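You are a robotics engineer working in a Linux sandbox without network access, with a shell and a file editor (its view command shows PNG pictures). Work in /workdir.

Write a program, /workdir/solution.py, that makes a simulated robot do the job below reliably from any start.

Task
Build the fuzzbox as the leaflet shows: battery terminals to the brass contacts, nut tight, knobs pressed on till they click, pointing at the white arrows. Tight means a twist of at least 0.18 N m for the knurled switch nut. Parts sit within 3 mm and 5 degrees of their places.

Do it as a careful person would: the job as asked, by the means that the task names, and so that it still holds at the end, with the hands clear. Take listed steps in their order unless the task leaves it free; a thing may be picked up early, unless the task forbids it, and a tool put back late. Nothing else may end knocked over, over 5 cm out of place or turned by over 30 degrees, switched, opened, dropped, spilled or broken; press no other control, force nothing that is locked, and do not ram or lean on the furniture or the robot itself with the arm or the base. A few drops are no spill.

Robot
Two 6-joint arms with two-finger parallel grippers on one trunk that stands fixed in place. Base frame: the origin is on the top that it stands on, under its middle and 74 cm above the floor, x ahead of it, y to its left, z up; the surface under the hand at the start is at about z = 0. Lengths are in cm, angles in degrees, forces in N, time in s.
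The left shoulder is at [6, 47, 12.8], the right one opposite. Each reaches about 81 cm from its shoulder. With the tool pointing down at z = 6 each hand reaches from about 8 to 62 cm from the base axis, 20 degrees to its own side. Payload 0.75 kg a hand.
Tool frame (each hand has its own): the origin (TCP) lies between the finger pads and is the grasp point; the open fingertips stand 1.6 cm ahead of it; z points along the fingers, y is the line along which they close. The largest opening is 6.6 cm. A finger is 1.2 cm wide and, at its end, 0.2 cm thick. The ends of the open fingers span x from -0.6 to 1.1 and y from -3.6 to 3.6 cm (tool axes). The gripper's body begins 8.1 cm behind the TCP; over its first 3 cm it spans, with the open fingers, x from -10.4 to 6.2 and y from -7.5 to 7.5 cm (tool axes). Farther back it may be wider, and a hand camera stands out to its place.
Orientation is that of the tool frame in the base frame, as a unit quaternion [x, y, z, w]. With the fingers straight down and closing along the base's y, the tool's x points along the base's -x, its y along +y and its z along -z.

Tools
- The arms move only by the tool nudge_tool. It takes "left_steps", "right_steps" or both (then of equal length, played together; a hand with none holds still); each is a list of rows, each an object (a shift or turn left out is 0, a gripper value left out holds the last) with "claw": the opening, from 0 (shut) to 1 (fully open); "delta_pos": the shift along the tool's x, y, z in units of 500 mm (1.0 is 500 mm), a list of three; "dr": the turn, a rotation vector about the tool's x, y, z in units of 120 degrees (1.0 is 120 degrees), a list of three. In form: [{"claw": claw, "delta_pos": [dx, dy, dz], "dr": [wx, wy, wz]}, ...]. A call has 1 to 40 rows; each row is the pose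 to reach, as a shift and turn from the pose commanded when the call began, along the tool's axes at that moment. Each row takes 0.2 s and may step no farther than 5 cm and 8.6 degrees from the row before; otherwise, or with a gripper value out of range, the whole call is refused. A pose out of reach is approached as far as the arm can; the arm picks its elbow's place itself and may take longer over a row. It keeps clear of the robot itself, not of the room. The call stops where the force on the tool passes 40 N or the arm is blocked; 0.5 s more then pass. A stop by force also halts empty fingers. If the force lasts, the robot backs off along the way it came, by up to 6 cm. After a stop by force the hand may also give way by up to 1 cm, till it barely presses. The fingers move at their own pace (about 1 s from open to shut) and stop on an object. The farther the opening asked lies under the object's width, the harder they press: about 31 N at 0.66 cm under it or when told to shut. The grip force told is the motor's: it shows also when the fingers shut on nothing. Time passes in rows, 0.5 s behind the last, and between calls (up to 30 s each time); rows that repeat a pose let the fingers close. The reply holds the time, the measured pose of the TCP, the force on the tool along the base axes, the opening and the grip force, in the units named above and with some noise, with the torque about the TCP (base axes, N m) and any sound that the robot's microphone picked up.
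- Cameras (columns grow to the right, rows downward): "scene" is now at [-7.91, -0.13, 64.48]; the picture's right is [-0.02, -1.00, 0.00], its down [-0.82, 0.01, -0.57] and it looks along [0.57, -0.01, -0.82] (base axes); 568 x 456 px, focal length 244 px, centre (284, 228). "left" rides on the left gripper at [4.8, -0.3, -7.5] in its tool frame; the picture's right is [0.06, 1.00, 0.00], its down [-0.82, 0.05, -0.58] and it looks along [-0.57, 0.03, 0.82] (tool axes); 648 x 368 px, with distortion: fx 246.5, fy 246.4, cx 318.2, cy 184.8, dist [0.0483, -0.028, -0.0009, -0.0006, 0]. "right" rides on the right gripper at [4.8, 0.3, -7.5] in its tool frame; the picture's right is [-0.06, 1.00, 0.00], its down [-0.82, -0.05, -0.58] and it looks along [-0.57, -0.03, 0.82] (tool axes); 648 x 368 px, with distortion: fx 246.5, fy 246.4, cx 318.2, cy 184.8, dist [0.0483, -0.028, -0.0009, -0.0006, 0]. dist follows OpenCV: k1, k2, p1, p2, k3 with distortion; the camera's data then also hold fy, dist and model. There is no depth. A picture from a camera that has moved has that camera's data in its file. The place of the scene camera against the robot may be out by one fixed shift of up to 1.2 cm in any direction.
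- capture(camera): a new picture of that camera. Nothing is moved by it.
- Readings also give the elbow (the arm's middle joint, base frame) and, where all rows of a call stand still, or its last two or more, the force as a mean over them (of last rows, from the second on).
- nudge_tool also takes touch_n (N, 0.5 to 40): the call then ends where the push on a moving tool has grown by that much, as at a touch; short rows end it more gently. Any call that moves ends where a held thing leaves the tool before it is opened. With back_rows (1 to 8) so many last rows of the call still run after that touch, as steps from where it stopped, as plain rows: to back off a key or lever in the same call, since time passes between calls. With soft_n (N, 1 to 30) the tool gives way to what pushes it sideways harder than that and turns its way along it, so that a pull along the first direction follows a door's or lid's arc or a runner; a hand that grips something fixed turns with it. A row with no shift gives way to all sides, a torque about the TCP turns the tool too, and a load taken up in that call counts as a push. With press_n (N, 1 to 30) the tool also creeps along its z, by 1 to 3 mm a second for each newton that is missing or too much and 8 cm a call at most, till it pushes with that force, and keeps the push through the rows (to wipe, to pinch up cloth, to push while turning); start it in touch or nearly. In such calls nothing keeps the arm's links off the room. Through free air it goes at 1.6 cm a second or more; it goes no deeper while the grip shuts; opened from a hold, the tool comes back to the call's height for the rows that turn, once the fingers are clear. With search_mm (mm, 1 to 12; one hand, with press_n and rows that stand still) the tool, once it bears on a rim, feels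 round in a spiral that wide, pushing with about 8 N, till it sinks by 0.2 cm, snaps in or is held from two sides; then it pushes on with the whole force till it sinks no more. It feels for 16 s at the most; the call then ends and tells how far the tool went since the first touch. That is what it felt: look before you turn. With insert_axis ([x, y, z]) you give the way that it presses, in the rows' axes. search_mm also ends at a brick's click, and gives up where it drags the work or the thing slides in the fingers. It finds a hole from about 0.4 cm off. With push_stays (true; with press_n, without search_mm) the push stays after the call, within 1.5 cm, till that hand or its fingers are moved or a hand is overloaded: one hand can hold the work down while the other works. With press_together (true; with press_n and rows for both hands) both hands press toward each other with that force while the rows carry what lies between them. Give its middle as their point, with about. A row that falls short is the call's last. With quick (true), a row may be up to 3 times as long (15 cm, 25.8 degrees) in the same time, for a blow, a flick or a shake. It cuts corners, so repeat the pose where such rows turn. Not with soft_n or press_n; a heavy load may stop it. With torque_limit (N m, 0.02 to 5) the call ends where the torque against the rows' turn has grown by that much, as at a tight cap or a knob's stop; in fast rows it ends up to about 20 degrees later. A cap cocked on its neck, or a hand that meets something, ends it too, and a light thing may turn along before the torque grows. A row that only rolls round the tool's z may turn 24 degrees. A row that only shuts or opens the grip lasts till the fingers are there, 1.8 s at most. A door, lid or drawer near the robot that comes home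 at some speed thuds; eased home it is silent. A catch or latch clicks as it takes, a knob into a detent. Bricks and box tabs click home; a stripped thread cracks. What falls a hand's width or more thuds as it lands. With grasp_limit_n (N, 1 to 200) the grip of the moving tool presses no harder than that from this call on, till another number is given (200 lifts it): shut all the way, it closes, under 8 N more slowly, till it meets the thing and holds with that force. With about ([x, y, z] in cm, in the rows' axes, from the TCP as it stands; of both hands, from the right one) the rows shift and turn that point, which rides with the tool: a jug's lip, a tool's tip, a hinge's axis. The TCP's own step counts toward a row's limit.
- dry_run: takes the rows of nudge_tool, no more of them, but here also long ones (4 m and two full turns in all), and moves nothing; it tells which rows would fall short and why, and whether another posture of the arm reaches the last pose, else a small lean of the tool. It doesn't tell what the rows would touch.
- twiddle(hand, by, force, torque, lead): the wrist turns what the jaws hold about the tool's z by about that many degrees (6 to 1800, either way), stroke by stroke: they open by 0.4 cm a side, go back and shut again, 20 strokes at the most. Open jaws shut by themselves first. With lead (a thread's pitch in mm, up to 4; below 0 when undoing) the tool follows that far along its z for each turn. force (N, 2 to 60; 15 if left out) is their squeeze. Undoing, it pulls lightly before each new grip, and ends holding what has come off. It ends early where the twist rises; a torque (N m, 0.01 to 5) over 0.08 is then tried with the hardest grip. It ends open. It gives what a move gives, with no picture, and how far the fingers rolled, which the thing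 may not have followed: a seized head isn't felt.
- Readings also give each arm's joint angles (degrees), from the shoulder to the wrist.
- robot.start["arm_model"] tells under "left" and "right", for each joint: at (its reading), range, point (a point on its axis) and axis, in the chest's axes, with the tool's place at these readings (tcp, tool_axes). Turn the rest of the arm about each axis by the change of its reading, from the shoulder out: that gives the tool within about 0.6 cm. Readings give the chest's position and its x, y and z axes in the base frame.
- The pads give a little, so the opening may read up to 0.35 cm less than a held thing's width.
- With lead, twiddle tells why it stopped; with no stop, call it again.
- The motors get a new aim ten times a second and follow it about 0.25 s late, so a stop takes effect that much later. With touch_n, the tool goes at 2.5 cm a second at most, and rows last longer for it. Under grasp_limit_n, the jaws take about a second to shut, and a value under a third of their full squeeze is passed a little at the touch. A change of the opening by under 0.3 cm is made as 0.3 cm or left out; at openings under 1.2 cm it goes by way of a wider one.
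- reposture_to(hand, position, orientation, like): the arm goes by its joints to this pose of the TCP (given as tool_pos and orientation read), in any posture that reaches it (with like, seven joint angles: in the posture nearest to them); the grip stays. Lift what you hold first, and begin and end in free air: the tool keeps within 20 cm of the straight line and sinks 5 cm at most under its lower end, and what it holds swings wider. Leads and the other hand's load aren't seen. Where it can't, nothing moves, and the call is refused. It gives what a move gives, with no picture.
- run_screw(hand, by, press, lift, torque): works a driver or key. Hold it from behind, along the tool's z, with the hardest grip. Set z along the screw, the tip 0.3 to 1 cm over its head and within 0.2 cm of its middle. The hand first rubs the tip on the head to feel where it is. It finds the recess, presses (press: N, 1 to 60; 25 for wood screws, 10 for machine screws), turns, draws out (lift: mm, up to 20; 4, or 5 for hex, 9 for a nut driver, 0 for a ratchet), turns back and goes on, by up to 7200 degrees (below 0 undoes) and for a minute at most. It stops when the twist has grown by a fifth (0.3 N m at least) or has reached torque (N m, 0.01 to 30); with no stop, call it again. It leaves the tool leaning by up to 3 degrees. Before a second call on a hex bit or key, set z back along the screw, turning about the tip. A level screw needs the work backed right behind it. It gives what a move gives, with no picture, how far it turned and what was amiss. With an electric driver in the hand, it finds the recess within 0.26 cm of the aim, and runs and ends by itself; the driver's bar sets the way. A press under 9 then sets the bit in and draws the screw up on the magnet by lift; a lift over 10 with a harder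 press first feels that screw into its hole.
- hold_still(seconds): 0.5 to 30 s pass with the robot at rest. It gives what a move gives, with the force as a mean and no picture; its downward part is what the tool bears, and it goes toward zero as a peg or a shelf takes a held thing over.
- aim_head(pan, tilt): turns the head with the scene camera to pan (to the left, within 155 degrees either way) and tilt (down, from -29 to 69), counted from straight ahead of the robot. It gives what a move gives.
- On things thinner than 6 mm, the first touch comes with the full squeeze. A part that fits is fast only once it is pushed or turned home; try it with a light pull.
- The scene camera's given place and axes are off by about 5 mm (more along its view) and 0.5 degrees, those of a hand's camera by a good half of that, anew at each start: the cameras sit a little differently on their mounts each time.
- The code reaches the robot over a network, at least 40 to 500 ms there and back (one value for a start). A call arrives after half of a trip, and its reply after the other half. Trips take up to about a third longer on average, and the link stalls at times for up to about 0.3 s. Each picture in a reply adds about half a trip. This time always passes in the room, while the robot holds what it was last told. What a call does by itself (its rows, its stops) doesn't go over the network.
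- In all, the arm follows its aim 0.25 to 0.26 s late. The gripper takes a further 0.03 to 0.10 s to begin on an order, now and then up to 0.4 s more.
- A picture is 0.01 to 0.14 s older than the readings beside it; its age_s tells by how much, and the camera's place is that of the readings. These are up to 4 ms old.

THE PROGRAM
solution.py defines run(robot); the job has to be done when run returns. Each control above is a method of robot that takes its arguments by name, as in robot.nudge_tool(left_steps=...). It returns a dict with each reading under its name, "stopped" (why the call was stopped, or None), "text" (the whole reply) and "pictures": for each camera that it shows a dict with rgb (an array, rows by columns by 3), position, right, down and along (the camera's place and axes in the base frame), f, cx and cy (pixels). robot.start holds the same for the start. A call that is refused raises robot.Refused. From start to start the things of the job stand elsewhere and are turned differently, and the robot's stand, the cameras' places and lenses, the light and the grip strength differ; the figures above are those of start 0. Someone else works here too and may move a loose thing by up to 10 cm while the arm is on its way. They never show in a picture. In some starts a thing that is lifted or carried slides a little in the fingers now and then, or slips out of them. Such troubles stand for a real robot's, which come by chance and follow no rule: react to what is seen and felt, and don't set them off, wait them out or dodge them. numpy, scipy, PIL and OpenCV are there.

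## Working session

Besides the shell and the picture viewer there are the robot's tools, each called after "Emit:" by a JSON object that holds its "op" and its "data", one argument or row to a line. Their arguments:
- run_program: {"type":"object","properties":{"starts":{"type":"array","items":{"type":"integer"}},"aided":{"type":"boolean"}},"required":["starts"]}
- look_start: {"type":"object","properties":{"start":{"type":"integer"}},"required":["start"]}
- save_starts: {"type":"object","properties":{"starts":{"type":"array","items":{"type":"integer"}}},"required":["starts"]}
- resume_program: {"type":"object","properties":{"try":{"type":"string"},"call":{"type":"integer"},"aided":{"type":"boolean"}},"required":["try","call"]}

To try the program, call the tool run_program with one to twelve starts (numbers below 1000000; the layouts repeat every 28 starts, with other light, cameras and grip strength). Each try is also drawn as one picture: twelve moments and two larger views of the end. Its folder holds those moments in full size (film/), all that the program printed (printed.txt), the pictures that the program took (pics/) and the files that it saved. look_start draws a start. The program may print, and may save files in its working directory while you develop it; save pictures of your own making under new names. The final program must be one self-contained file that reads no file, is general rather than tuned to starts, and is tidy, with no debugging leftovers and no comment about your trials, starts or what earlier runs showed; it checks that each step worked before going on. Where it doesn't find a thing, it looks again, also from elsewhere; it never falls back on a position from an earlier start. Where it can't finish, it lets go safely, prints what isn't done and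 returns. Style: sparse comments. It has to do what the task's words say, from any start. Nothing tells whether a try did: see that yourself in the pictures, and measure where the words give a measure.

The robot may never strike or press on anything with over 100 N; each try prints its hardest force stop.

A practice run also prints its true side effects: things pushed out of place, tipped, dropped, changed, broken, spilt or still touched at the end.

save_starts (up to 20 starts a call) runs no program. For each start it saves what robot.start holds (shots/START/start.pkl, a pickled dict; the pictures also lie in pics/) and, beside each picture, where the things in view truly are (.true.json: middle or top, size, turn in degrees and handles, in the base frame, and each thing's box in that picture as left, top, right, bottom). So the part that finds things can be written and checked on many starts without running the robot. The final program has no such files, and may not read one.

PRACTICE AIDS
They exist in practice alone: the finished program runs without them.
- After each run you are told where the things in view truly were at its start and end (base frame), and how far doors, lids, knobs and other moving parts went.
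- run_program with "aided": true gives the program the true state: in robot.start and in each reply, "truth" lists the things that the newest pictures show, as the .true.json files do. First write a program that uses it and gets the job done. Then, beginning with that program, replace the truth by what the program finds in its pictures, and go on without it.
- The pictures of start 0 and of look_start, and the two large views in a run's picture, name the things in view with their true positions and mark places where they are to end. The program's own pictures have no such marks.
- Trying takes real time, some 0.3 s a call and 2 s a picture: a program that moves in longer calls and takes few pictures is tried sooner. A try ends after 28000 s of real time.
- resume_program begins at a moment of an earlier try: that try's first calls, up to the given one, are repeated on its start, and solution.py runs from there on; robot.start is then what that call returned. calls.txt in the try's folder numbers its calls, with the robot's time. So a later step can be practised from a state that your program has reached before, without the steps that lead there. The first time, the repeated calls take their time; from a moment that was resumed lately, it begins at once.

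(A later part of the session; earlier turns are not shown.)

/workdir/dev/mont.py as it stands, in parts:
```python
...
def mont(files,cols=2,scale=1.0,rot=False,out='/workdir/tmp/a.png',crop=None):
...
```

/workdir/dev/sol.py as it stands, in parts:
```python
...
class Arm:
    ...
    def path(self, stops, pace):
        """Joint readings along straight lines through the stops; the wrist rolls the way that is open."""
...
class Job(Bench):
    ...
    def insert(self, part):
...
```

```bash
cd /workdir && cat src/7_steps.py
```

```text
# ---------------------------------------------------------------- the job

NUT_GAP, STROKE, TIGHT, TRIES = 4, 300, .3, 8


class Job(Bench):
    def __init__(self, robot):
        super().__init__(robot)
        self.turned, self.setbacks, self.rng = 0., 0, np.random.default_rng(0)

    # ---- picking

    def hand_for(self, part, height, grasp=None):
        """Where the hand is when its part is this high above its seat."""
        return raised(self.base.T @ part.seat, height) @ (inv(part.relative) if grasp is None else grasp)

    def at_seat(self, part):
        return norm(self.offset(part)[:3]) < .8

    def room_to_take(self, part, hold, hand):
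        floor = min(MAT_Z, part.corners()[:, 2].min())
        return min(self.clearance(T, hold.opening, part, self.at_seat(part), floor) for T in (hand, backed(hand, 2)))

    def plan_grasp(self, part):
        """The arm, hold and grasp that serve both for taking the part and for putting it on its seat."""
        options, nearer = [], self.nearer_arm(part.T[:3, 3])
        hold = part.holds[-1 if part.upset else 0]
        for yaw, lean, arm in product(range(0, 360, 15) if part.round else (0, 180), hold.leans, self.arms):
            grasp = hold.grasp(yaw, lean)
            here, there = part.T @ grasp, self.hand_for(part, 0, grasp)
            if part is self.nut:
                there = self.hand_for(part, 0, flat(yaw=-arm.wrist_roll(there)) @ grasp)
            rolls = [arm.wrist_roll(here), arm.wrist_roll(there)]
            wound = (norm(rolls) / 170) ** 2 + part.round * max(0, abs(rolls[1]) - 135) / 8
            variety = self.rng.random() * self.setbacks / 3
            options.append((abs(lean) / 10 + wound + (arm is not nearer) + variety, arm, grasp, here, there))
        least, best = np.inf, None
        for cost, arm, grasp, here, there in sorted(options, key=lambda option: option[0]):
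            if cost >= least or tilt(part.T) > 45:
                break
            room = min(self.room_to_take(part, hold, here), self.clearance(there, hold.opening, part, True))
            cost += 6 * max(0, 1 - room) ** 2
            top = raised(there, BUTTON_TOP + 1 - part.seat[2, 3])
            if room > .1 and cost < least and all(arm.reaches(T) for T in (top, raised(here, 4), there, here)):
                least, best = cost, (arm, hold, grasp)
        return best

    def turn_options(self, part):
        """Holds and grasps for a part as it lies, each with a roll to leave it in; the nearest to upright first."""
        options, spins, up = [], [0], part.T[2, :3]
        if part.round:
            spins = -np.arctan2(up[0], up[1]) / RAD + np.arange(0, 180, 30 if abs(up[2]) > .8 else 180)
        rolls = [(side * roll, roll) for roll in (0, 15, 30, 45, 90, 104) for side in (1, -1)
                 if roll < 50 or tilt(part.T) > 150]
        for spin in (flat(yaw=spin) for spin in spins):
            lying = np.arctan2(*(part.T @ spin)[2, 1:3]) / RAD
            goals = [(grounded(part, pose(R=rot([roll, 0, 0])) @ inv(spin) @ flat(z=-part.size[2] / 2), MAT_Z), cost)
                     for roll, cost in rolls + [(lying, 300)]]
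            for hold in [*part.holds, *part.spare_holds]:
                for grasp in (spin @ hold.grasp(yaw, lean) for yaw in (0, 180) for lean in hold.leans):
                    here = part.T @ grasp
                    room = self.room_to_take(part, hold, here) if tilt(here) > 125 else -1
                    for goal, cost in goals if room > .1 else []:
                        height = min(apply(T, BODY)[:, 2].min() - MAT_Z for T in (here, goal @ grasp))
                        cost += 30 * max(0, 1 - room) + 15 * max(0, 2.5 - height) - (tilt(here) + tilt(goal @ grasp)) / 20
                        if height > .7 and apply(goal @ grasp, gripper_points(hold.wide))[:, 2].min() > MAT_Z + .1:
                            options.append((cost, hold, grasp, goal))
        return [option[1:] for option in sorted(options, key=lambda option: option[0])]

    def plan_turn(self, part):
        """The arm, hold, grasp and goal that leave a part on a free place, and as near upright as can be."""
        places = [(T, 4 * max(0, 4.5 - room) + norm(T[:2, 3] - part.T[:2, 3]) / 8)
                  for T, room in self.plan.free_places(part) if room > 1]
        for hold, grasp, goal in self.turn_options(part):
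            here = part.T @ grasp
            for arm in sorted(self.arms, key=lambda arm: norm(here[:3, 3] - arm.pivots[0])):
                if arm.reaches(here) and arm.reaches(raised(here, 6)):
                    costs = [cost + norm(gap(here, T @ goal @ grasp)[3:]) / 40 for T, cost in places]
                    for i in np.argsort(costs)[:60]:
                        there = places[i][0] @ goal @ grasp
                        if (all(self.clearance(T, hold.wide, part) > 1 and arm.reaches(T) for T in (there, backed(there, 6)))
                                and arm.reaches(raised(there, 7))):
                            return arm, hold, grasp, places[i][0] @ goal

    def find(self, part):
        """Finds a loose part: where it was, on its seat, where it shows from above, or anywhere round the pedal."""
        if part.upset and part in self.knobs:  # they look alike, so any loose one may be the one that fell
            for knob in self.knobs:
                knob.upset = True
        if part.local is not None and not part.upset and self.recognise(part):
            return
        if part.upset and part.round and self.find_on_seat(part):
            return
        self.survey()
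        if part.local is not None:
            rough = part.T
            for way in (self.examine, self.recognise) if part.upset else (self.recognise, self.examine):
                self.lay(part, rough[:2, 3], heading(rough))
                if way(part):
                    return
        part.lose()
        for xy in self.search(part):
            self.lay(part, xy, 0)
            if self.examine(part):
                return
            part.lose()
        part.upset = True
        raise Trouble(f"the {part.name} is not in sight")

    def find_on_seat(self, part):
        part.put(part.seat, spread(.3, .3, .6, 5, 5, 5), self.base)
        for yaw in (30, -30):
            top = apply(part.T, (0, 0, part.size[2]))
            view = self.look_at(self.nearer_arm(top), top, 8, yaw)
            if not self.locate_pedal(view):
                self.find_pedal(view.arm)
            elif self.track(view, part, 25, .7):
                return True
        part.lose()

    def take(self, part, arm, hold, grasp):
        """Closes a hand on a part where it lies."""
        self.travel(arm, backed(part.T @ grasp, min(3.5, part.size[2] - hold.point[2] + 1.8)), opening=hold.opening)
        self.expect(arm.look(), part, .5)
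        arm.reach(backed(part.T @ grasp, 1.1), across=.2, along=.4, tries=2)
        arm.reach(part.T @ grasp)
        self.expect(arm.look(), part, .4)
        held = inv(arm.T) @ part.T
        if part.parent is None:
            part.origin = part.T
        arm.grip(0)
        if not hold.least < arm.opening < hold.width + .5:
            arm.grip(hold.opening)
            raise Trouble(f"the {part.name} is not in the hand")
        held[1, 3] -= apply(held, hold.point)[1]
        part.put(held, np.zeros((6, 6)), arm)
        part.hold, arm.clicked = hold, False
        self.may_have_slid(part)

    def expect(self, view, part, share):
        if self.track(view, part, share=share):
            return
        part.loosen(spread(.4, .4, .2, 2, 2, 3))
        if not self.track(view, part, 30, .7):
            part.lose()
            raise Trouble(f"the {part.name} is not where it was")

    def pick(self, part, arm, hold, grasp):
        lift = 2 + (part.entry if norm(self.offset(part)[:3]) < 3 else 0)
        self.take(part, arm, hold, grasp)
        arm.move(raised(arm.T, lift))
        self.check_hold(part)

    def fetch(self, part):
        """Picks a part up fit for its seat; one that lies badly is first set straight, or its neighbour moved."""
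        for _ in range(5):
            if part.parent is None:
                self.find(part)
            plan = self.plan_grasp(part)
            if plan:
                return self.pick(part, *plan)
            if not self.set_straight(part):
                self.move_neighbour(part)
        raise Trouble(f"the {part.name} doesn't come to lie upright")

    def set_straight(self, part):
        self.plan = self.overview()
        plan = self.plan_turn(part)
        if plan:
            self.pick(part, *plan[:3])
            part.origin = plan[3]
            self.put_down(part)
        return bool(plan)

    def move_neighbour(self, part):
        loose = [other for other in self.known(but=part)[1:] if other.parent is None]
        for other in sorted(loose, key=lambda other: other.distance(part.vertices()).min())[:1]:
            self.find(other)
            if self.set_straight(other):
                return
        raise Trouble(f"no way to take the {part.name}")

    def put_down(self, part):
        arm = part.parent
        there = part.origin @ inv(part.relative)
        if self.at_seat(part) or norm(gap(arm.T, there) / [1, 1, 9, 10, 10, 10]) > 1:
            self.travel(arm, raised(there, 2.5))
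        arm.move(raised(there, .6), sinking=True)
        arm.move(there, touching=True)
        under = np.sign(arm.T[2, 1]) * (abs(arm.T[2, 1]) > .5)
        borne = under and tilt(part.T) < 60
        arm.grip(part.hold.wide if under else part.hold.opening)
        part.lose()
        part.upset = True
        if borne:  # it rests on the lower finger, which has to be tipped for it to slide off
            tip = pose((0, -under * arm.opening / 2, 1.7))
            tipped = arm.T @ tip @ pose(R=rot([25 * under, 0, 0])) @ inv(tip)
            arm.move(tipped, pose(-3 * unit(arm.T[:3, 2] * [1, 1, 0])) @ tipped)
        arm.move(backed(arm.T, 6))

    def may_have_slid(self, part, far=1):
        A = adjoint(inv(pose(PAD)) @ part.relative)
        part.loosen(A @ spread(.12 * far, .04, .12 * far, .7, 2.5 * far, 3 if part.round else .7) @ A.T)

    def check_hold(self, part):
        """Sees how a part sits in the hand; gives the view."""
        arm = part.parent
        if arm.opening < part.hold.least:
            raise Trouble(f"the {part.name} has slipped out")
        view = arm.look()
        for far in (1, 4):
            self.may_have_slid(part, far)
            if self.track(view, part, 16, .36) and apply(part.relative, part.hold.point)[2] < PAD[2] + .65:
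                return view
        raise Trouble(f"the {part.name} sits badly in the hand")

    # ---- placing

    def offset(self, part):
        return gap(self.base.T @ part.seat, part.T)

    def lookout(self, part):
        """A pose above the seat from which the hand sees the pedal past its load."""
        arm, low = part.parent, self.hand_for(part, part.entry)
        above = next(self.safe_levels(arm, low, low))
        if not part.long:
            return above
        shifts = [pose(self.base.T[:3, :3] @ (x, y, 0)) @ above for x in (-2, 2, 0) for y in (7, -7)]
        return min(shifts, key=lambda T: norm(T[:3, 3] - arm.pivots[0]) + 100 * (T[0, 3] < 18 or not arm.reaches(T)))

    def bring(self, part):
        arm = part.parent
        self.travel(arm, self.lookout(part))
        if not self.locate_pedal(self.check_hold(part)):
            self.find_pedal(arm.twin)
            self.travel(arm, self.lookout(part))
            if not self.locate_pedal(self.check_hold(part)):
                raise Trouble("the pedal is not in sight")
        low = self.hand_for(part, part.entry)
        arm.move(next(self.safe_levels(arm, low, low)))

    def sink(self, part, floor):
        """Takes a held part down in short steps, till it bears on something."""
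        arm, height = part.parent, self.offset(part)[2]
        while height > floor:
            height = max(floor, height - .5)
            arm.move(self.hand_for(part, height), touching=True, pushes=(0, 0))
            if arm.force[2] > 8 or self.offset(part)[2] > height + .4:
                return

    def lower(self, part):
        """Sets a held part on its seat, rubbing it to and fro where it catches; tells whether it got there."""
        arm, floor = part.parent, .55 if part in self.knobs else -.6
        arm.reach(self.hand_for(part, part.entry + .45), across=.08, along=.25)
        self.sink(part, floor)
        for side, y in (-1, 0), (1, .18), (-1, -.18), (1, .36), (-1, -.36):
            height = self.offset(part)[2]
            if height < part.slack - .1:
                break
            hand = self.hand_for(part, height - .1)
            sweep = [pose(self.base.T[:3, :3] @ (side * x, y, 0)) @ hand for x in (0, .15, .3, .15, 0, -.15, -.3, -.15, 0)]
            arm.move(*sweep, touching=True)
            if self.offset(part)[2] < height - .15:
                self.sink(part, floor)
        if part in self.knobs and arm.clicked:
            return True
        self.may_have_shifted()
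        self.track_pedal(self.check_hold(part))
        miss = self.offset(part)
        return miss[2] < part.slack and norm(miss[3:5]) < (6 if part.round else 3.5)

    def insert(self, part):
        arm = part.parent
        arm.move(self.hand_for(part, part.entry + 1), sinking=True)
        for _ in range(3):
            view = self.check_hold(part)
            if not self.track_pedal(view) and self.cover.mounted and not self.locate_pedal(view):
                raise Trouble("the pedal is not in sight")
            if self.lower(part):
                return
            arm.move(raised(arm.T, part.entry + .9 - self.offset(part)[2]))
        raise Trouble(f"the {part.name} doesn't go in")

    def let_go(self, part):
        """Leaves a part on the pedal and takes the hand up."""
        arm, local = part.parent, inv(self.base.T) @ part.T
        arm.grip(part.hold.opening)
        part.put(local, spread(.1, .1, .15, 2, 2, 2), self.base)
        part.mounted |= part in self.knobs and arm.clicked
        arm.move(raised(arm.T, 3.5))
        self.may_have_shifted(.05)
        return arm.look()

    def confirm(self, view, part):
        """Checks that a part sits in its place, and takes it as a piece of the pedal from then on."""
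        self.track_pedal(view)
        if not self.track(view, part):
            part.lose()
            part.upset = True
            raise Trouble(f"the {part.name} is not on the pedal")
        miss, (height, slant) = self.offset(part), (.6, 8) if part.round else (part.slack + .15, 4)
        if norm(miss[:2]) > .4 or miss[2] > height or norm(miss[3:5]) > slant:
            raise Trouble(f"the {part.name} sits askew")
        if part.long:
            self.may_have_shifted()
            part.put(part.seat, spread(.03, .03, .03, .15, .1, .2), self.base)
        part.mounted = part not in self.knobs
        self.track_pedal(view)

    def present(self, part):
        """Brings a part, from wherever it is, down onto its seat."""
        self.fetch(part)
        if part is self.nut:
            part.seat = part.seat @ flat(yaw=-part.parent.wrist_roll(self.hand_for(part, 0)))
        self.bring(part)
        self.insert(part)

    def mount(self, part):
        self.present(part)
        self.confirm(self.let_go(part), part)

    def press_with_tips(self, arm, part):
        """Pushes a part onto its seat with shut fingertips, ever harder, up to about 30 N or till it clicks."""
        tips = pose(apply(self.base.T @ part.seat, (0, 0, part.size[2])), arm.T[:3, :3]) @ pose((-.37, 0, -1.7))
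        arm.move(raised(tips, 1.7), opening=0)
        arm.reach(raised(tips, .9))
        arm.clicked = False
        for push in (1.4, 2, 2.6, 3.1):
            if not arm.pulse(tips, push) or arm.clicked:
                break
        missed = arm.T[2, 3] < tips[2, 3] - .5
        arm.move(raised(tips, 3.5), opening=part.hold.opening)
        if missed:
            raise Trouble(f"the fingertips miss the {part.name}")
        return arm.look()

    def press_battery(self):
        """The battery sits tight between its contacts and the tray's end, and has to be pushed down."""
        top = apply(self.battery.T, (0, 0, self.battery.size[2]))
        arm = self.busy or self.nearer_arm(top)
        if not self.locate_pedal(self.look_at(arm, top, 6, heading(arm.T) - 180)):
            self.find_pedal(arm)
        view = self.press_with_tips(arm, self.battery)
        self.battery.put(self.battery.seat, spread(.1, .1, .3, 2, 2, 2), self.base)
        if not (self.locate_pedal(view) and self.track(view, self.battery)) or self.offset(self.battery)[2] > .4:
            raise Trouble("the battery is not down in its tray")

    # ---- the nut

    def steady(self, arm):
        """Sets shut fingertips on the far end of the cover, so that the pedal can't spin."""
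        if not self.locate_pedal(self.look_at(arm, apply(self.base.T, (-3, 0, DECK)), 8, heading(self.base.T))):
            self.find_pedal(arm)
        tips = self.base.T @ hand_down((-7, -1.3, DECK), -8, 55) @ pose((-.87, 0, -1.7))
        arm.move(raised(tips, 3), opening=0)
        arm.reach(raised(tips, .8))
        self.hold_down(arm, tips)
        if abs(arm.T[2, 3] - tips[2, 3]) > .5:
            raise Trouble("the hand misses the cover")
        self.busy = None

    def hold_down(self, arm, tips):
        arm.move(raised(tips, -.2), touching=True, pushes=(0, .5, 1, 1.5))

    def switch(self):
        return apply(self.base.T, (SWITCH, 0, DECK))

    def round_nut(self, arm, roll, height, inset=0.):
        """The hand's pose round the switch, with the fingertips this high above the cover."""
        return hand_down(self.switch() + (0, 0, height + 1.7), arm.outward(self.switch()) + roll) @ pose((-inset, 0, 0))

    def regrip_nut(self, arm, inset):
        """Winds the wrist back and grips the nut, this far from the wrist's axis toward the middle of the pads."""
        arm.grip(NUT_GAP)
        arm.roll(arm.wrist_roll(arm.T) - STROKE / 2)
        if arm.adrift:
            arm.resync()
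        if not self.locate_pedal(arm.look()):
            raise Trouble("the pedal is not in sight")
        height = .45 + .7 * max(0, THREAD - PITCH * self.turned / 360)
        arm.reach(self.round_nut(arm, STROKE / 2, height, inset), across=.13, along=.2)
        arm.grip(0)
        self.check_nut(arm)

    def check_nut(self, arm):
        if abs(arm.opening - 2.6) > .22:
            raise Trouble("the nut is not between the fingers")

    def run_down(self, arm):
        """Turns the nut stroke by stroke, till it meets resistance."""
        for _ in range(15):
            self.regrip_nut(arm, .1)
            far_to_go = self.turned + 2 * STROKE < 360 * THREAD / PITCH
            if self.turned < 3 * STROKE:
                arm.move(raised(arm.T, -.15), touching=True)
            stopped = arm.roll(STROKE, 20 if far_to_go else 10, torque_limit=.14)
            self.check_nut(arm)
            self.turned += STROKE / 2 - arm.wrist_roll(arm.T)
            if stopped:
                return
        raise Trouble("the nut doesn't take the thread")

    def snug_up(self, arm):
        """Turns the nut by a few degrees at a time; tells whether it got tight."""
        self.regrip_nut(arm, .25)
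        twists = [0]
        while min(twists[-2:]) < TIGHT and arm.wrist_roll(arm.T) > STROKE / 2 - 70:
            arm.roll(8 if twists[-1] < .12 else 4 if twists[-1] < TIGHT else 2)
            self.check_nut(arm)
            twists.append(arm.twist)
        return min(twists[-2:]) >= TIGHT

    def tighten(self):
        arm = self.nearer_arm(self.switch())
        self.steady(arm.twin)
        self.travel(arm, self.round_nut(arm, 0, 2.6), opening=NUT_GAP)
        self.may_have_shifted()
        if not self.locate_pedal(arm.look()):
            raise Trouble("the pedal is not in sight")
        arm.reach(self.round_nut(arm, 0, 1))
        for _ in range(4):
            self.run_down(arm)
            self.hold_down(arm.twin, arm.twin.T)
            if self.snug_up(arm):
                break
        else:
            raise Trouble("the nut doesn't get tight")
        self.empty(arm)
        self.empty(arm.twin)
        self.park(arm.twin)
        self.nut.put(flat(SWITCH, 0, DECK), spread(.03, .03, .3, .3, .3, 1), self.base)
        view = self.look_at(arm, self.switch(), 8, 0)
        if self.locate_pedal(view) and self.track(view, self.nut) and self.nut.relative[2, 3] > DECK + .65:
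            raise Trouble("the nut binds before it is down")

    # ---- the knobs

    def press_in_grip(self, knob):
        """Pushes a knob down ever harder, keeping it pointed at its arrow, till it clicks or slides in the grip."""
        arm, push = knob.parent, 0
        start, shaft, height, held = arm.T, pose(knob.T[:3, 3]), self.offset(knob)[2], knob.relative[2, 3]
        for _ in range(14):
            if arm.clicked or push > 3 or knob.relative[2, 3] < held - .2:
                return
            askew = self.offset(knob)[5]
            turn = wrap(heading(arm.T) - heading(start)) - askew * (abs(askew) > .6)
            hand = shaft @ flat(yaw=turn) @ inv(shaft) @ start
            if abs(askew) < 1.3:
                push += .6
                arm.pulse(raised(hand, -height), push)
            else:
                arm.move(raised(hand, -height * (push > 0)), touching=True)
            if not arm.clicked:
                self.track_pedal(self.check_hold(knob))

    def regrip_knob(self, knob):
        plan = self.plan_grasp(knob)
        if not plan:
            raise Trouble("no way to take the knob")
        self.take(knob, *plan)

    def press_on(self, knob):
        if knob.mounted:
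            return
        if knob.parent is self.base and self.at_seat(knob):
            self.regrip_knob(knob)
        else:
            self.present(knob)
        arm = knob.parent
        self.press_in_grip(knob)
        view = self.let_go(knob)
        if not arm.clicked:
            self.confirm(view, knob)
            view = self.press_with_tips(arm, knob)
        self.track_pedal(view)
        self.track(view, knob)
        if not arm.clicked:
            if self.setbacks < 2:
                raise Trouble("the knob doesn't click")
            print("Not sure: a knob is down on its shaft and was pressed hard, but no click was heard.")
        knob.mounted = True

    def sees_pointer(self, view, knob):
        knob.loosen(spread(.05, .05, .05, .5, .5, 4))
        return self.track(view, knob, 16, .36) and pointer_slant(view, knob.T) is not None

    def turn_knob(self, knob):
        """Turns a knob on its shaft, in small steps, till its line meets the arrow."""
        self.regrip_knob(knob)
        arm, way = knob.parent, np.sign(self.offset(knob)[5])
        for _ in range(12):
            view = arm.look()
            if not (self.sees_pointer(view, knob) and self.locate_pedal(view)) or way * self.offset(knob)[5] < .6:
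                break
            arm.roll(way * np.clip(abs(self.offset(knob)[5]), 1.5, 6))
        self.let_go(knob)

    def point_knobs(self):
        """Looks where the knobs point, and turns those that miss their arrows."""
        unchecked = set(self.knobs)
        for look, yaw in enumerate((0, 25, -25) * 3):
            middle = apply(self.base.T, (SHAFTS[1], 0, DECK + 1.8))
            view = self.look_at(self.busy or self.nearer_arm(middle), middle, 4, heading(self.base.T) + 90 + yaw)
            seen = [knob for knob in self.knobs
                    if knob in unchecked and self.locate_pedal(view) and self.sees_pointer(view, knob)]
            for knob in seen:
                if abs(self.offset(knob)[5]) < 2 + look / 6:
                    unchecked.remove(knob)
                else:
                    self.turn_knob(knob)
            if not unchecked:
                return
        raise Trouble("a knob doesn't point at its arrow")

    # ---- the whole

    def empty(self, arm):
        part = self.held_by(arm)
        if part:
            arm.read(self.robot.hold_still(seconds=1))
        if part and arm.opening < part.hold.least:
            part.lose()
            part.upset = True
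        elif part and self.at_seat(part):
            self.let_go(part)
        elif part:
            self.put_down(part)
        elif self.clearance(arm.T, arm.opening) < .5:
            if arm.opening > .5:
                arm.grip(min(FULLY_OPEN, arm.opening + 1.4))
            arm.move(backed(arm.T, 3))

    def clear_hands(self):
        """Empties the hands and takes them away."""
        for step, arm in product((self.empty, self.park), self.arms):
            for _ in range(3):
                with suppress(Trouble, self.robot.Refused):
                    step(arm)
                    break

    def attempt(self, step, *parts):
        for self.setbacks in range(TRIES):
            try:
                return step(*parts)
            except (Trouble, self.robot.Refused, np.linalg.LinAlgError):
                if self.setbacks == TRIES - 1:
                    raise
                self.clear_hands()

    def steps(self):
        return [("finding the pedal's base", self.calibrate),
                ("setting the battery in", self.mount, self.battery),
                ("pressing the battery down", self.press_battery),
                ("fitting the circuit board", self.mount, self.board),
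                ("fitting the cover", self.mount, self.cover),
                ("setting the nut on", self.mount, self.nut),
                ("tightening the nut", self.tighten),
                *[(f"pressing knob {i} on", self.press_on, knob) for i, knob in enumerate(self.knobs, 1)],
                ("pointing the knobs at the arrows", self.point_knobs)]


def run(robot):
    job = Job(robot)
    steps = job.steps()
    try:
        while steps:
            job.attempt(*steps[0][1:])
            steps.pop(0)
    except Exception as error:
        print(f"Stopped: {error}. Not done: {', '.join(step[0] for step in steps)}.")
    job.clear_hands()
```

```bash
cd /workdir && cat src/6_job.py
```

```text
# ---------------------------------------------------------------- the workplace

DECK = PLATE_TOP + COVER_HEIGHT
BODY = np.array([(x, y, -8.1) for x in np.linspace(-10.4, 6.2, 9) for y in np.linspace(-7.5, 7.5, 8)] + [(6.5, 0, -6)])


def gripper_points(opening):
    sections = np.array([finger_section(side, opening, z) for z in (1.7, 1, .2, -.6, -1.5, -2.5) for side in (1, -1)])
    roots = [(x, side * (opening / 2 + y), z) for side in (1, -1) for x in (-2.5, 2) for y, z in ((3, -3), (5, -5))]
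    return np.vstack([*sections, *(sections[:, ::2] + sections[:, 1::2]) / 2, roots, BODY])


def kit(belief):
    """The base and what goes on it, in the leaflet's order."""
    new, all_round = partial(Part, belief), range(0, 360, 8)
    return [new("base", base_model(), (16, 5.8, PIN_TOP), flat()),
            new("battery", battery_model(), (4.8, 2.6, 1.75), flat(BATTERY_X, 0, PLATE_TOP), 1.7, .6,
                [Hold(2.6, (.15, 0, .85))],
                [Hold(2.6, (.15, 0, .87), leans=all_round), Hold(4.8, (0, 0, .87), yaw=90, leans=all_round),
                 *[Hold(1.75, (.15, .5 * side, .87), roll=-90 * side) for side in (1, -1)]]),
            new("circuit board", board_model(), (11, 4.4, 2.9), flat(BOARD_X, 0, POST_TOP), 1, .3,
                [Hold(4.4, (0, 0, -.25)), Hold(1.6, (SHAFTS[1] - BOARD_X, 0, .95))],
                [Hold(.16, (0, 1.7 * side, .08), roll=-90 * side) for side in (1, -1)]),
            new("cover", cover_model(), (16, 5.8, COVER_HEIGHT), flat(0, 0, PLATE_TOP), 2.1, .25,
                [Hold(5.8, (0, 0, 2.1))],
                [hold for side in (1, -1) for hold in (Hold(COVER_HEIGHT, (0, 2.1 * side, 1.7), roll=-90 * side),
                                                       Hold(.2, (0, 2.8 * side, 1.7), roll=180))]),
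            new("nut", nut_model(), (2.8, 2.8, 1.2), flat(SWITCH, 0, DECK + THREAD), 1.35, .5,
                [Hold(2.8, (0, 0, .7))],
                [Hold(1.2, (0, .3, .6), roll=-90), *[Hold(2.8, (0, 0, z), yaw=90, leans=all_round) for z in (.35, .85)]]),
            *[new("knob", knob_model(), (2, 2, 1.7), flat(x, 0, DECK + .1), 1.22, .95,
                  [Hold(2, (0, 0, 1))],
                  [Hold(1.7, (0, .1, .85), roll=-90), Hold(2, (0, 0, .85), yaw=90, leans=all_round)]) for x in SHAFTS]]


def pointer_turn(view, T):
    """How far a knob's white line is turned from where the pose T has it."""
    turns = np.arange(-180, 180, 3)
    line = np.c_[np.zeros(8), np.linspace(.3, .75, 8), np.full(8, 1.7)]
    uv = np.array([view.project(apply(T @ flat(yaw=turn), line)) for turn in turns])
    return turns[(sample(view.image, uv).min(2) * view.shows(uv)).mean(1).argmax()]


def pointer_slant(view, T):
    """The same, finely, for a pose that is nearly right; None if the line isn't plainly seen."""
    along, across, turn = np.linspace(.15, .8, 14), np.linspace(-.34, .34, 35), 0
    for _ in range(3):
        uv = view.project(apply(T, np.stack(np.broadcast_arrays(across, along[:, None], 1.72), -1)))
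        grey = sample(view.image, uv).min(2)
        white = np.maximum(grey - .35 * grey.max(1, keepdims=True) - .65 * np.percentile(grey, 20), 0)
        middles = white @ across / np.maximum(white.sum(1), 1e-6)
        slope, aside = np.polyfit(along, middles, 1)
        T, turn = T @ flat(aside, yaw=-np.arctan(slope) / RAD), turn - np.arctan(slope) / RAD
    plain = np.std(middles - slope * along) < .015 and white.max(1).min() > 30 and abs(turn) < 15
    return turn if plain else None


class Bench:
    """The arms and the parts: where they are, and how the hands get about among them."""

    def __init__(self, robot):
        self.robot, self.belief = robot, Belief()
        self.arms = self.left, self.right = Arm(robot, "left", self.belief), Arm(robot, "right", self.belief)
        self.left.twin, self.right.twin = self.right, self.left
        self.base, self.battery, self.board, self.cover, self.nut, *self.knobs = self.parts = kit(self.belief)
        self.plan, self.far_edge, self.scene_shift, self.busy = None, np.inf, np.zeros(2), None

    # ---- seeing

    def known(self, but=None):
        return [part for part in self.parts if part.local is not None and part is not but]

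    def fittings(self, but):
        """The nut and knobs that are on, and must not be mistaken for loose ones."""
        return [part for part in self.known(but) if part.mounted and part.round]

    def scene(self, but):
        return [(part.model, part.T) for part in self.known(but)]

    def held_by(self, arm):
        return next((part for part in self.parts if part.parent is arm), None)

    def fit(self, view, part, turns=None):
        camera = view.arm.camera()
        view.T = camera.T
        covariance = self.belief.covariance(camera.inverse() @ part.frame())
        return Fit(view, part.model, part.T, covariance, self.scene(but=part), turns)

    def track(self, view, part, least=20, share=.55):
        """Measures a part about where it is thought to be; tells whether it was there."""
        fit = self.fit(view, part, [0] if part.round else None)
        there = fit.count >= (min(.6 * least, 12) if fit.share > .9 else least) and fit.share >= share and fit.surprise < 7
        if there:
            points = part in self.knobs and tilt(fit.T) < 30
            seen = inv(view.T) @ (self.pointing(view, fit.T) if points else fit.T)
            self.belief.update(view.arm.camera().inverse() @ part.frame(), gap(part.T, fit.T), fit.info)
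            view.T = view.arm.camera().T
            if points:
                part.turn(wrap(heading(view.T @ seen) - heading(part.T)))
        return there

    def pointing(self, view, T):
        """A knob's pose, turned to its white line; on a shaft, its top is parallel to the cover."""
        top = inv(self.base.T) @ T @ flat(z=1.7)
        if norm(top[:3, 3] - np.array([(x, 0, DECK + 2) for x in SHAFTS])).min() < 1:
            T = self.base.T @ flat(*top[:3, 3], heading(top)) @ flat(z=-1.7)
        return T @ flat(yaw=pointer_slant(view, T) or 0)

    def outermost(self):
        return next((part for part in (self.cover, self.board) if part.mounted), self.base)

    def track_pedal(self, view, least=30):
        parts = [self.base, self.board] if self.outermost() is self.board else [self.outermost()]
        return any([self.track(view, part, 50 if part is self.cover else least, .65) for part in parts])

    def locate_pedal(self, view):
        """Like track_pedal, allowing for it having been pushed."""
        for doubt in (.03, .3, 1):
            self.may_have_shifted(doubt)
            if self.track_pedal(view, 50):
                return True
        return False

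    def may_have_shifted(self, doubt=.12):
        self.base.loosen(spread(doubt, doubt, 0, 0, 0, 7 * doubt))

    def see_fingers(self, view):
        """Measures how the camera sits on its hand, from several guesses, as a facet may pass for a finger's outline."""
        arm = view.arm
        hand = self.belief.frame(arm.mount, arm.mount_error).inverse()
        view.T, view.free[:] = arm.camera().T, True
        fits = [Fit(view, fingers_model(arm.opening), arm.T, self.belief.covariance(hand), turns=[0], lift=lift)
                for lift in np.linspace(-.8, .8, 5)]
        fit = max(fits, key=lambda fit: fit.merit - fit.surprise ** 2 / 2)
        plain = fit.count > 40 and fit.share > .85 and fit.surprise < 5
        if plain:
            self.belief.update(hand, gap(arm.T, fit.T), fit.info)
        view.T = arm.camera().T
        view.hide_fingers(arm.T, arm.opening)
        return plain

    def ground(self, xy):
        """The height of the table, the mat or the closed pedal."""
        on_pedal = self.cover.mounted & (abs((xy - self.base.T[:2, 3]) @ self.base.T[:2, :2]) < (7.5, 2.4)).all(-1)
        on_mat = self.plan.mat[tuple(np.moveaxis(self.plan.cells(xy), -1, 0))]
        return np.where(on_pedal, self.base.T[2, 3] + DECK, MAT_Z * on_mat)

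    def rest_height(self, part):
        return MAT_Z + (1 if part is self.board else 0)

    def lay(self, part, xy, yaw, doubt=1., turn=5.):
        """Takes a part to be lying loose at about this place."""
        slant = 6 if part is self.cover else .4
        part.put(flat(*xy, self.rest_height(part), yaw), spread(doubt, doubt, .05 * slant + .04, slant, slant, turn))

    def spots(self, plan, part):
        """Where a plan may show a loose part; only a fallen one of its own colour is looked for on other things."""
        def claimed(xy):
            return any(other.distance([(*xy, other.T[2, 3] + .5)])[0] < .3 for other in self.known(but=part)
                       if other.size[0] >= part.size[0] and not isinstance(other.parent, Arm))
        if part.upset and not part.round:
            return plan.spots(part.name, self.far_edge, 1.8)
        return [(xy, yaw) for xy, yaw in plan.spots(part.name, self.far_edge) if not claimed(xy)]

    def overview(self, level=1.1):
        for arm in self.arms:
            self.park(arm)
        view = View(self.robot.capture(camera="scene")["pictures"]["scene"])
        view.T[:2, 3] += self.scene_shift
        return Plan(view, MAT_Z + level)

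    def spot_pedal(self):
        """Finds the pedal roughly, from above."""
        top = self.outermost()
        for pan, down in (3, 57), (-18, 62), (22, 52):
            self.robot.aim_head(pan=pan, tilt=down)
            plan = self.overview(top.seat[2, 3] + (2.6 if top is self.cover else 1.1))
            for xy, yaw in plan.spots(top.name, plan.far_edge())[:1]:
                was = yaw if self.base.local is None else heading(self.base.T)
                there = flat(*xy, MAT_Z + .32, was + wrap(2 * (yaw - was)) / 2) @ flat(-top.seat[0, 3])
                return self.base.put(there, spread(1, 1, .12, .1, .1, 3))
        raise Trouble("the pedal's base is not in sight")

    def face_base(self, view):
        """Of the two ways round that the base may stand, takes the one that fits a view better."""
        def merit(local):
            self.base.local = local
            return self.fit(view, self.base).merit
        self.base.local = max([self.base.local, self.base.local @ flat(yaw=180)], key=merit)

    def survey(self):
        """Finds the loose parts roughly, from above."""
        self.plan = self.overview()
        self.far_edge = self.plan.far_edge()
        loose = [part for part in self.parts[1:] if part.parent is None]
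        for part in loose:
            part.local = None
        for part in sorted(loose, key=lambda part: -part.size[0]):
            spots = self.spots(self.plan, part)
            if part in self.knobs:
                spots = sorted(spots[:sum(knob.local is None for knob in self.knobs)], key=lambda spot: -spot[0][1])
            for xy, yaw in spots[:1]:
                self.lay(part, xy, yaw)

    def search(self, part):
        """Looks all round the pedal, with the hands' cameras, for places where a part may lie."""
        tried = [other.T[:2, 3] for other in self.fittings(but=part)]
        for y, x in product((0, 17, -17, 32), (5, -6, 13)):
            point = self.base.T[:3, 3] + (x, y, 0)
            arm = self.nearer_arm(point)
            view = self.look_at(arm, point, 18, arm.outward(point), -6)
            for xy in sightings(part, view, self.scene(but=part), self.ground)[:2]:
                if xy[0] < self.far_edge and all(norm(xy - other) > 2 for other in tried):
                    tried.append(xy)
                    yield xy

    def guesses(self, part, xy, yaw):
        """The places, headings and turns about them to try for a part that shows as a patch."""
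        if part.long:
            return [(apply(flat(*xy, yaw=yaw), (x, 0, 0))[:2], yaw + turn, None) for x in (0, -3, 3) for turn in (0, 180)]
        if part.round:
            return [(xy, yaw, [0])]
        return [(xy, yaw + turn, range(-40, 50, 10)) for turn in (0, 90, 180, 270)]

    def recognise(self, part):
        """Finds an upright loose part anywhere near where it was, whichever way it is turned."""
        top = apply(part.T, (0, 0, part.size[2]))
        arm = self.nearer_arm(top)
        yaw = arm.outward(top) / 2
        if part.long:
            yaw += wrap(2 * (heading(part.T) - yaw)) / 2
        view = self.look_at(arm, top, 9 if part.long else 7, yaw, part.size[0] / 2 - 2.5)
        was, fits = (part.T[:2, 3], heading(part.T)), []
        spots = self.spots(Plan(view, self.rest_height(part) + part.size[2] * .6), part)
        for spot in sorted(spots, key=lambda spot: norm(spot[0] - was[0]))[:2] + [was]:
            for xy, yaw, turns in self.guesses(part, *spot):
                self.lay(part, xy, yaw, 1 if part.long else .6, 8 if part.long else 90)
                fits.append(self.fit(view, part, turns))
            best = max(fits, key=lambda fit: fit.merit)
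            if best.share > .75 and best.count > 25:
                break
        self.lay(part, best.T[:2, 3], heading(best.T), .5, 4)
        if part in self.knobs:
            self.lay(part, best.T[:2, 3], heading(best.T) + pointer_turn(view, best.T), .5, 6)
        return self.track(view, part, 25)

    def examine(self, part):
        """Finds a part that may have fallen, from three sides."""
        near, part.upset = part.T[:2, 3], True
        middle = np.r_[near, self.ground(near) + 1.1]
        arm = self.nearer_arm(middle)
        distance, along = 6 + .7 * part.size[0], arm.outward(middle) + wrap(2 * (heading(part.T) - arm.outward(middle))) / 2
        views = [self.look_at(arm, middle, distance, along + turn, distance / 4 - 2.8, 22) for turn in (-100, 100, 0)]
        found = Fallen(part, views, self.scene(but=part), near, self.ground)
        vertices = part.vertices(found.T)
        sunk = (self.ground(vertices[:, :2]) - vertices[:, 2]).max()
        part.put(raised(found.T, max(sunk, 0)), spread(.1, .1, .1, 1.5, 1, 1))
        mistaken = any(other.distance([vertices.mean(0)])[0] < 0 for other in self.fittings(but=part))
        return found.merit > 20 and sunk < 1.3 and not mistaken

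    # ---- moving

    def clearance(self, hand, opening, but=None, loose_only=False, floor=0.):
        points = apply(hand, gripper_points(opening))
        if points[:, 2].min() < floor + .1:
            return -1
        others = [other for other in self.known(but) if not isinstance(other.parent, Arm)]
        room = [other.room(points) for other in others
                if not (loose_only and self.base in (other, other.parent) and other not in self.knobs)]
        return min(room + [(self.far_edge + .5 * points[:, 2] - points[:, 0]).min()])

    def ceiling(self, start, end, radius, but=None):
        """The top of the tallest thing within radius of a level line."""
        line = np.linspace(start[:3, 3], end[:3, 3], 30)
        tops = [MAT_Z]
        for other in self.known(but):
            line[:, 2] = other.T[2, 3] + .5
            if not isinstance(other.parent, Arm) and other.distance(line).min() < radius:
                tops.append(other.corners()[:, 2].max())
            if other is self.base and norm(line - apply(other.T, (SWITCH, 0, .5))).min() < radius + 1.5:
                tops.append(other.T[2, 3] + BUTTON_TOP)
        return max(tops)

    def safe_levels(self, arm, start, goal):
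        """The two poses, each raised till the hand and its load clear the things between them."""
        held = self.held_by(arm)
        points = gripper_points(arm.opening)
        if held:
            points = np.vstack([points, apply(inv(arm.T), held.corners())])
        turned = [points @ T[:3, :3].T for T in (start, goal)]
        radius = max(norm(p[p[:, 2] < p[:, 2].min() + 2.5, :2]).max() for p in turned)
        level = self.ceiling(start, goal, max(5., radius + 1.5)) + 1.2
        for T in (start, goal):
            for _ in range(2):
                lift = level - apply(T, points)[:, 2].min()
                T = arm.leaned(raised(T, lift)) if lift > .1 else T
            yield T

    def travel(self, arm, goal, **options):
        """Up as far as the things on the way call for, across, and down to the goal."""
        self.take_turn(arm)
        ends = arm.T, goal
        arm.move(*[T for T, end in zip(self.safe_levels(arm, *ends), ends) if T[2, 3] > end[2, 3] + .3], goal, **options)

    def park(self, arm):
        side, empty = 1 if arm is self.left else -1, self.held_by(arm) is None
        home = hand_down((27, 35 * side, 20 if empty else 12), -30 * side)
        if norm(arm.T[:3, 3] - home[:3, 3]) > 4:
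            self.busy = arm
            self.travel(arm, home, pace=1.3 if empty else 1)
        if self.busy is arm:
            self.busy = None

    def take_turn(self, arm):
        if self.busy not in (None, arm):
            self.park(self.busy)
        self.busy = arm

    def nearer_arm(self, point):
        return min(self.arms, key=lambda arm: norm(point[:2] - arm.pivots[0, :2]))

    def look_at(self, arm, point, distance, yaw, back=-1., lean=0):
        out = arm.outward(point)
        for turn, pitch in [(yaw, lean), (yaw, 12), (yaw, -12), (out, 0), (out, 15), (out, 30), (out + 180, -15)]:
            hand = hand_down(point, turn, pitch) @ pose((back, 0, -distance))
            if arm.reaches(hand) and self.clearance(hand, FULLY_OPEN) > 1:
                self.take_turn(arm)
                self.travel(arm, hand)
                if arm.opening < FULLY_OPEN - .3:
                    arm.grip(FULLY_OPEN)
                return arm.look()
        raise Trouble(f"the {arm.side} hand can't get to look at {np.round(point)}")

    def calibrate(self):
        """Lets each hand see the base from several sides, then looks for the parts."""
        self.spot_pedal()
        rough = self.base.T[:2, 3]
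        for arm, side in ((self.right, 1), (self.left, -1)):
            seen = measured = 0
            for yaw, pitch, distance in 2 * ((30, 20, 14), (-50, -15, 9), (0, 5, 9), (85, 20, 9)):
                hand = hand_down(self.base.T[:3, 3] + (0, -side, 1), side * yaw, pitch) @ pose((-1, 0, -distance))
                if (seen < 4 or not measured) and arm.reaches(hand):
                    self.take_turn(arm)
                    arm.move(hand)
                    view = arm.look()
                    measured += self.see_fingers(view)
                    if arm is self.right and not seen:
                        self.face_base(view)
                    seen += self.track(view, self.base, 60, .75)
            if seen < 2:
                raise Trouble(f"the {arm.side} hand doesn't see the base")
        self.scene_shift += self.base.T[:2, 3] - rough
        self.survey()

    def find_pedal(self, arm):
        """Finds the pedal anew, with the help of an empty hand."""
        self.spot_pedal()
        middle = apply(self.base.T, (0, 0, DECK))
        if not any(self.locate_pedal(self.look_at(arm, middle, 11, yaw)) for yaw in (0, arm.outward(middle))):
            raise Trouble("the pedal is not in sight")
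```

```bash
cd /workdir && for p in 108:375 110:135 114:117 117:54 117:138 118:331 119:303; do s=${p%:*}; n=${p#*:}; echo "== $s pic $n"; ls runs/062_start$s/pics | grep png | awk -F_ -v n=$n '($1+0)>=n-25 && ($1+0)<=n+25' | tr '\n' ' '; echo; done; tail -5 runs/062_start108/calls.txt; ls runs/062_start108/pics | tail -5; grep -n -B8 -A8 hold_still runs/062_start110/calls.txt
```

```text
== 108 pic 375
351_right.png 354_right.png 359_right.png 362_right.png 364_right.png 368_right.png 371_right.png 373_right.png 375_scene.png 378_right.png 381_right.png 384_right.png 387_right.png 389_right.png 392_right.png 399_right.png 
== 110 pic 135
114_left.png 117_left.png 120_left.png 123_left.png 126_left.png 135_scene.png 137_left.png 141_left.png 143_left.png 146_left.png 149_left.png 152_left.png 154_left.png 158_left.png 
== 114 pic 117
092_right.png 096_right.png 104_right.png 107_right.png 112_left.png 115_left.png 117_scene.png 119_left.png 122_left.png 126_left.png 129_left.png 132_left.png 135_left.png 
== 117 pic 54
030_scene.png 032_right.png 035_right.png 037_right.png 040_right.png 044_left.png 047_left.png 049_left.png 052_left.png 054_scene.png 056_left.png 059_left.png 062_left.png 066_left.png 068_left.png 072_left.png 
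== 117 pic 138
115_right.png 125_right.png 128_right.png 133_left.png 136_left.png 138_scene.png 140_left.png 143_left.png 147_left.png 150_left.png 152_left.png 156_left.png 
== 118 pic 331
307_right.png 309_right.png 312_right.png 314_right.png 316_right.png 318_right.png 322_right.png 325_right.png 329_right.png 331_scene.png 334_right.png 338_left.png 343_left.png 346_left.png 349_left.png 352_left.png 
== 119 pic 303
279_right.png 287_right.png 289_right.png 292_right.png 296_right.png 299_right.png 301_right.png 303_scene.png 306_right.png 308_right.png 311_right.png 314_right.png 317_right.png 321_right.png 325_right.png 327_right.png 
369 562.8 s nudge_tool
370 566.3 s nudge_tool
371 567.5 s nudge_tool
372 567.6 s capture
373 572.4 s nudge_tool
405_right.png
409_right.json
409_right.png
413_right.json
413_right.png
98-98 163.1 s nudge_tool
99-99 164.0 s nudge_tool
100-100 164.1 s capture
101-101 166.0 s nudge_tool
102-102 167.0 s nudge_tool
103-103 167.0 s capture
104-104 171.7 s nudge_tool
105-105 171.7 s capture
106:106 173.8 s hold_still
107-107 178.2 s nudge_tool
108-108 179.1 s nudge_tool
109-109 180.1 s nudge_tool
110-110 181.2 s nudge_tool
111-111 182.6 s nudge_tool
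112-112 184.2 s nudge_tool
113-113 184.2 s capture
114-114 188.1 s nudge_tool
```

```bash
cd /workdir && python3 - <<'E'
import sys; sys.path.insert(0,'dev')
from mont import mont
import glob
def f(s,ns): 
    out=[]
    for n in ns: out+=glob.glob(f'runs/062_start{s}/pics/{n:03d}_*.png')
    return out
mont(f(110,[114,117,120,123,126,135,137,141,143]),3,0.8,out='tmp/a.png')
mont(f(108,[364,368,371,373,375,378,381,384,387]),3,0.8,out='tmp/b.png')
mont(f(114,[112,115,117,119])+f(117,[49,52,54,56,133,136,138,140]),4,0.7,out='tmp/c.png')
mont(f(118,[322,325,329,331,334,338])+f(119,[296,299,301,303,306,308]),4,0.7,out='tmp/d.png')
E
```

```text
(no output)
```

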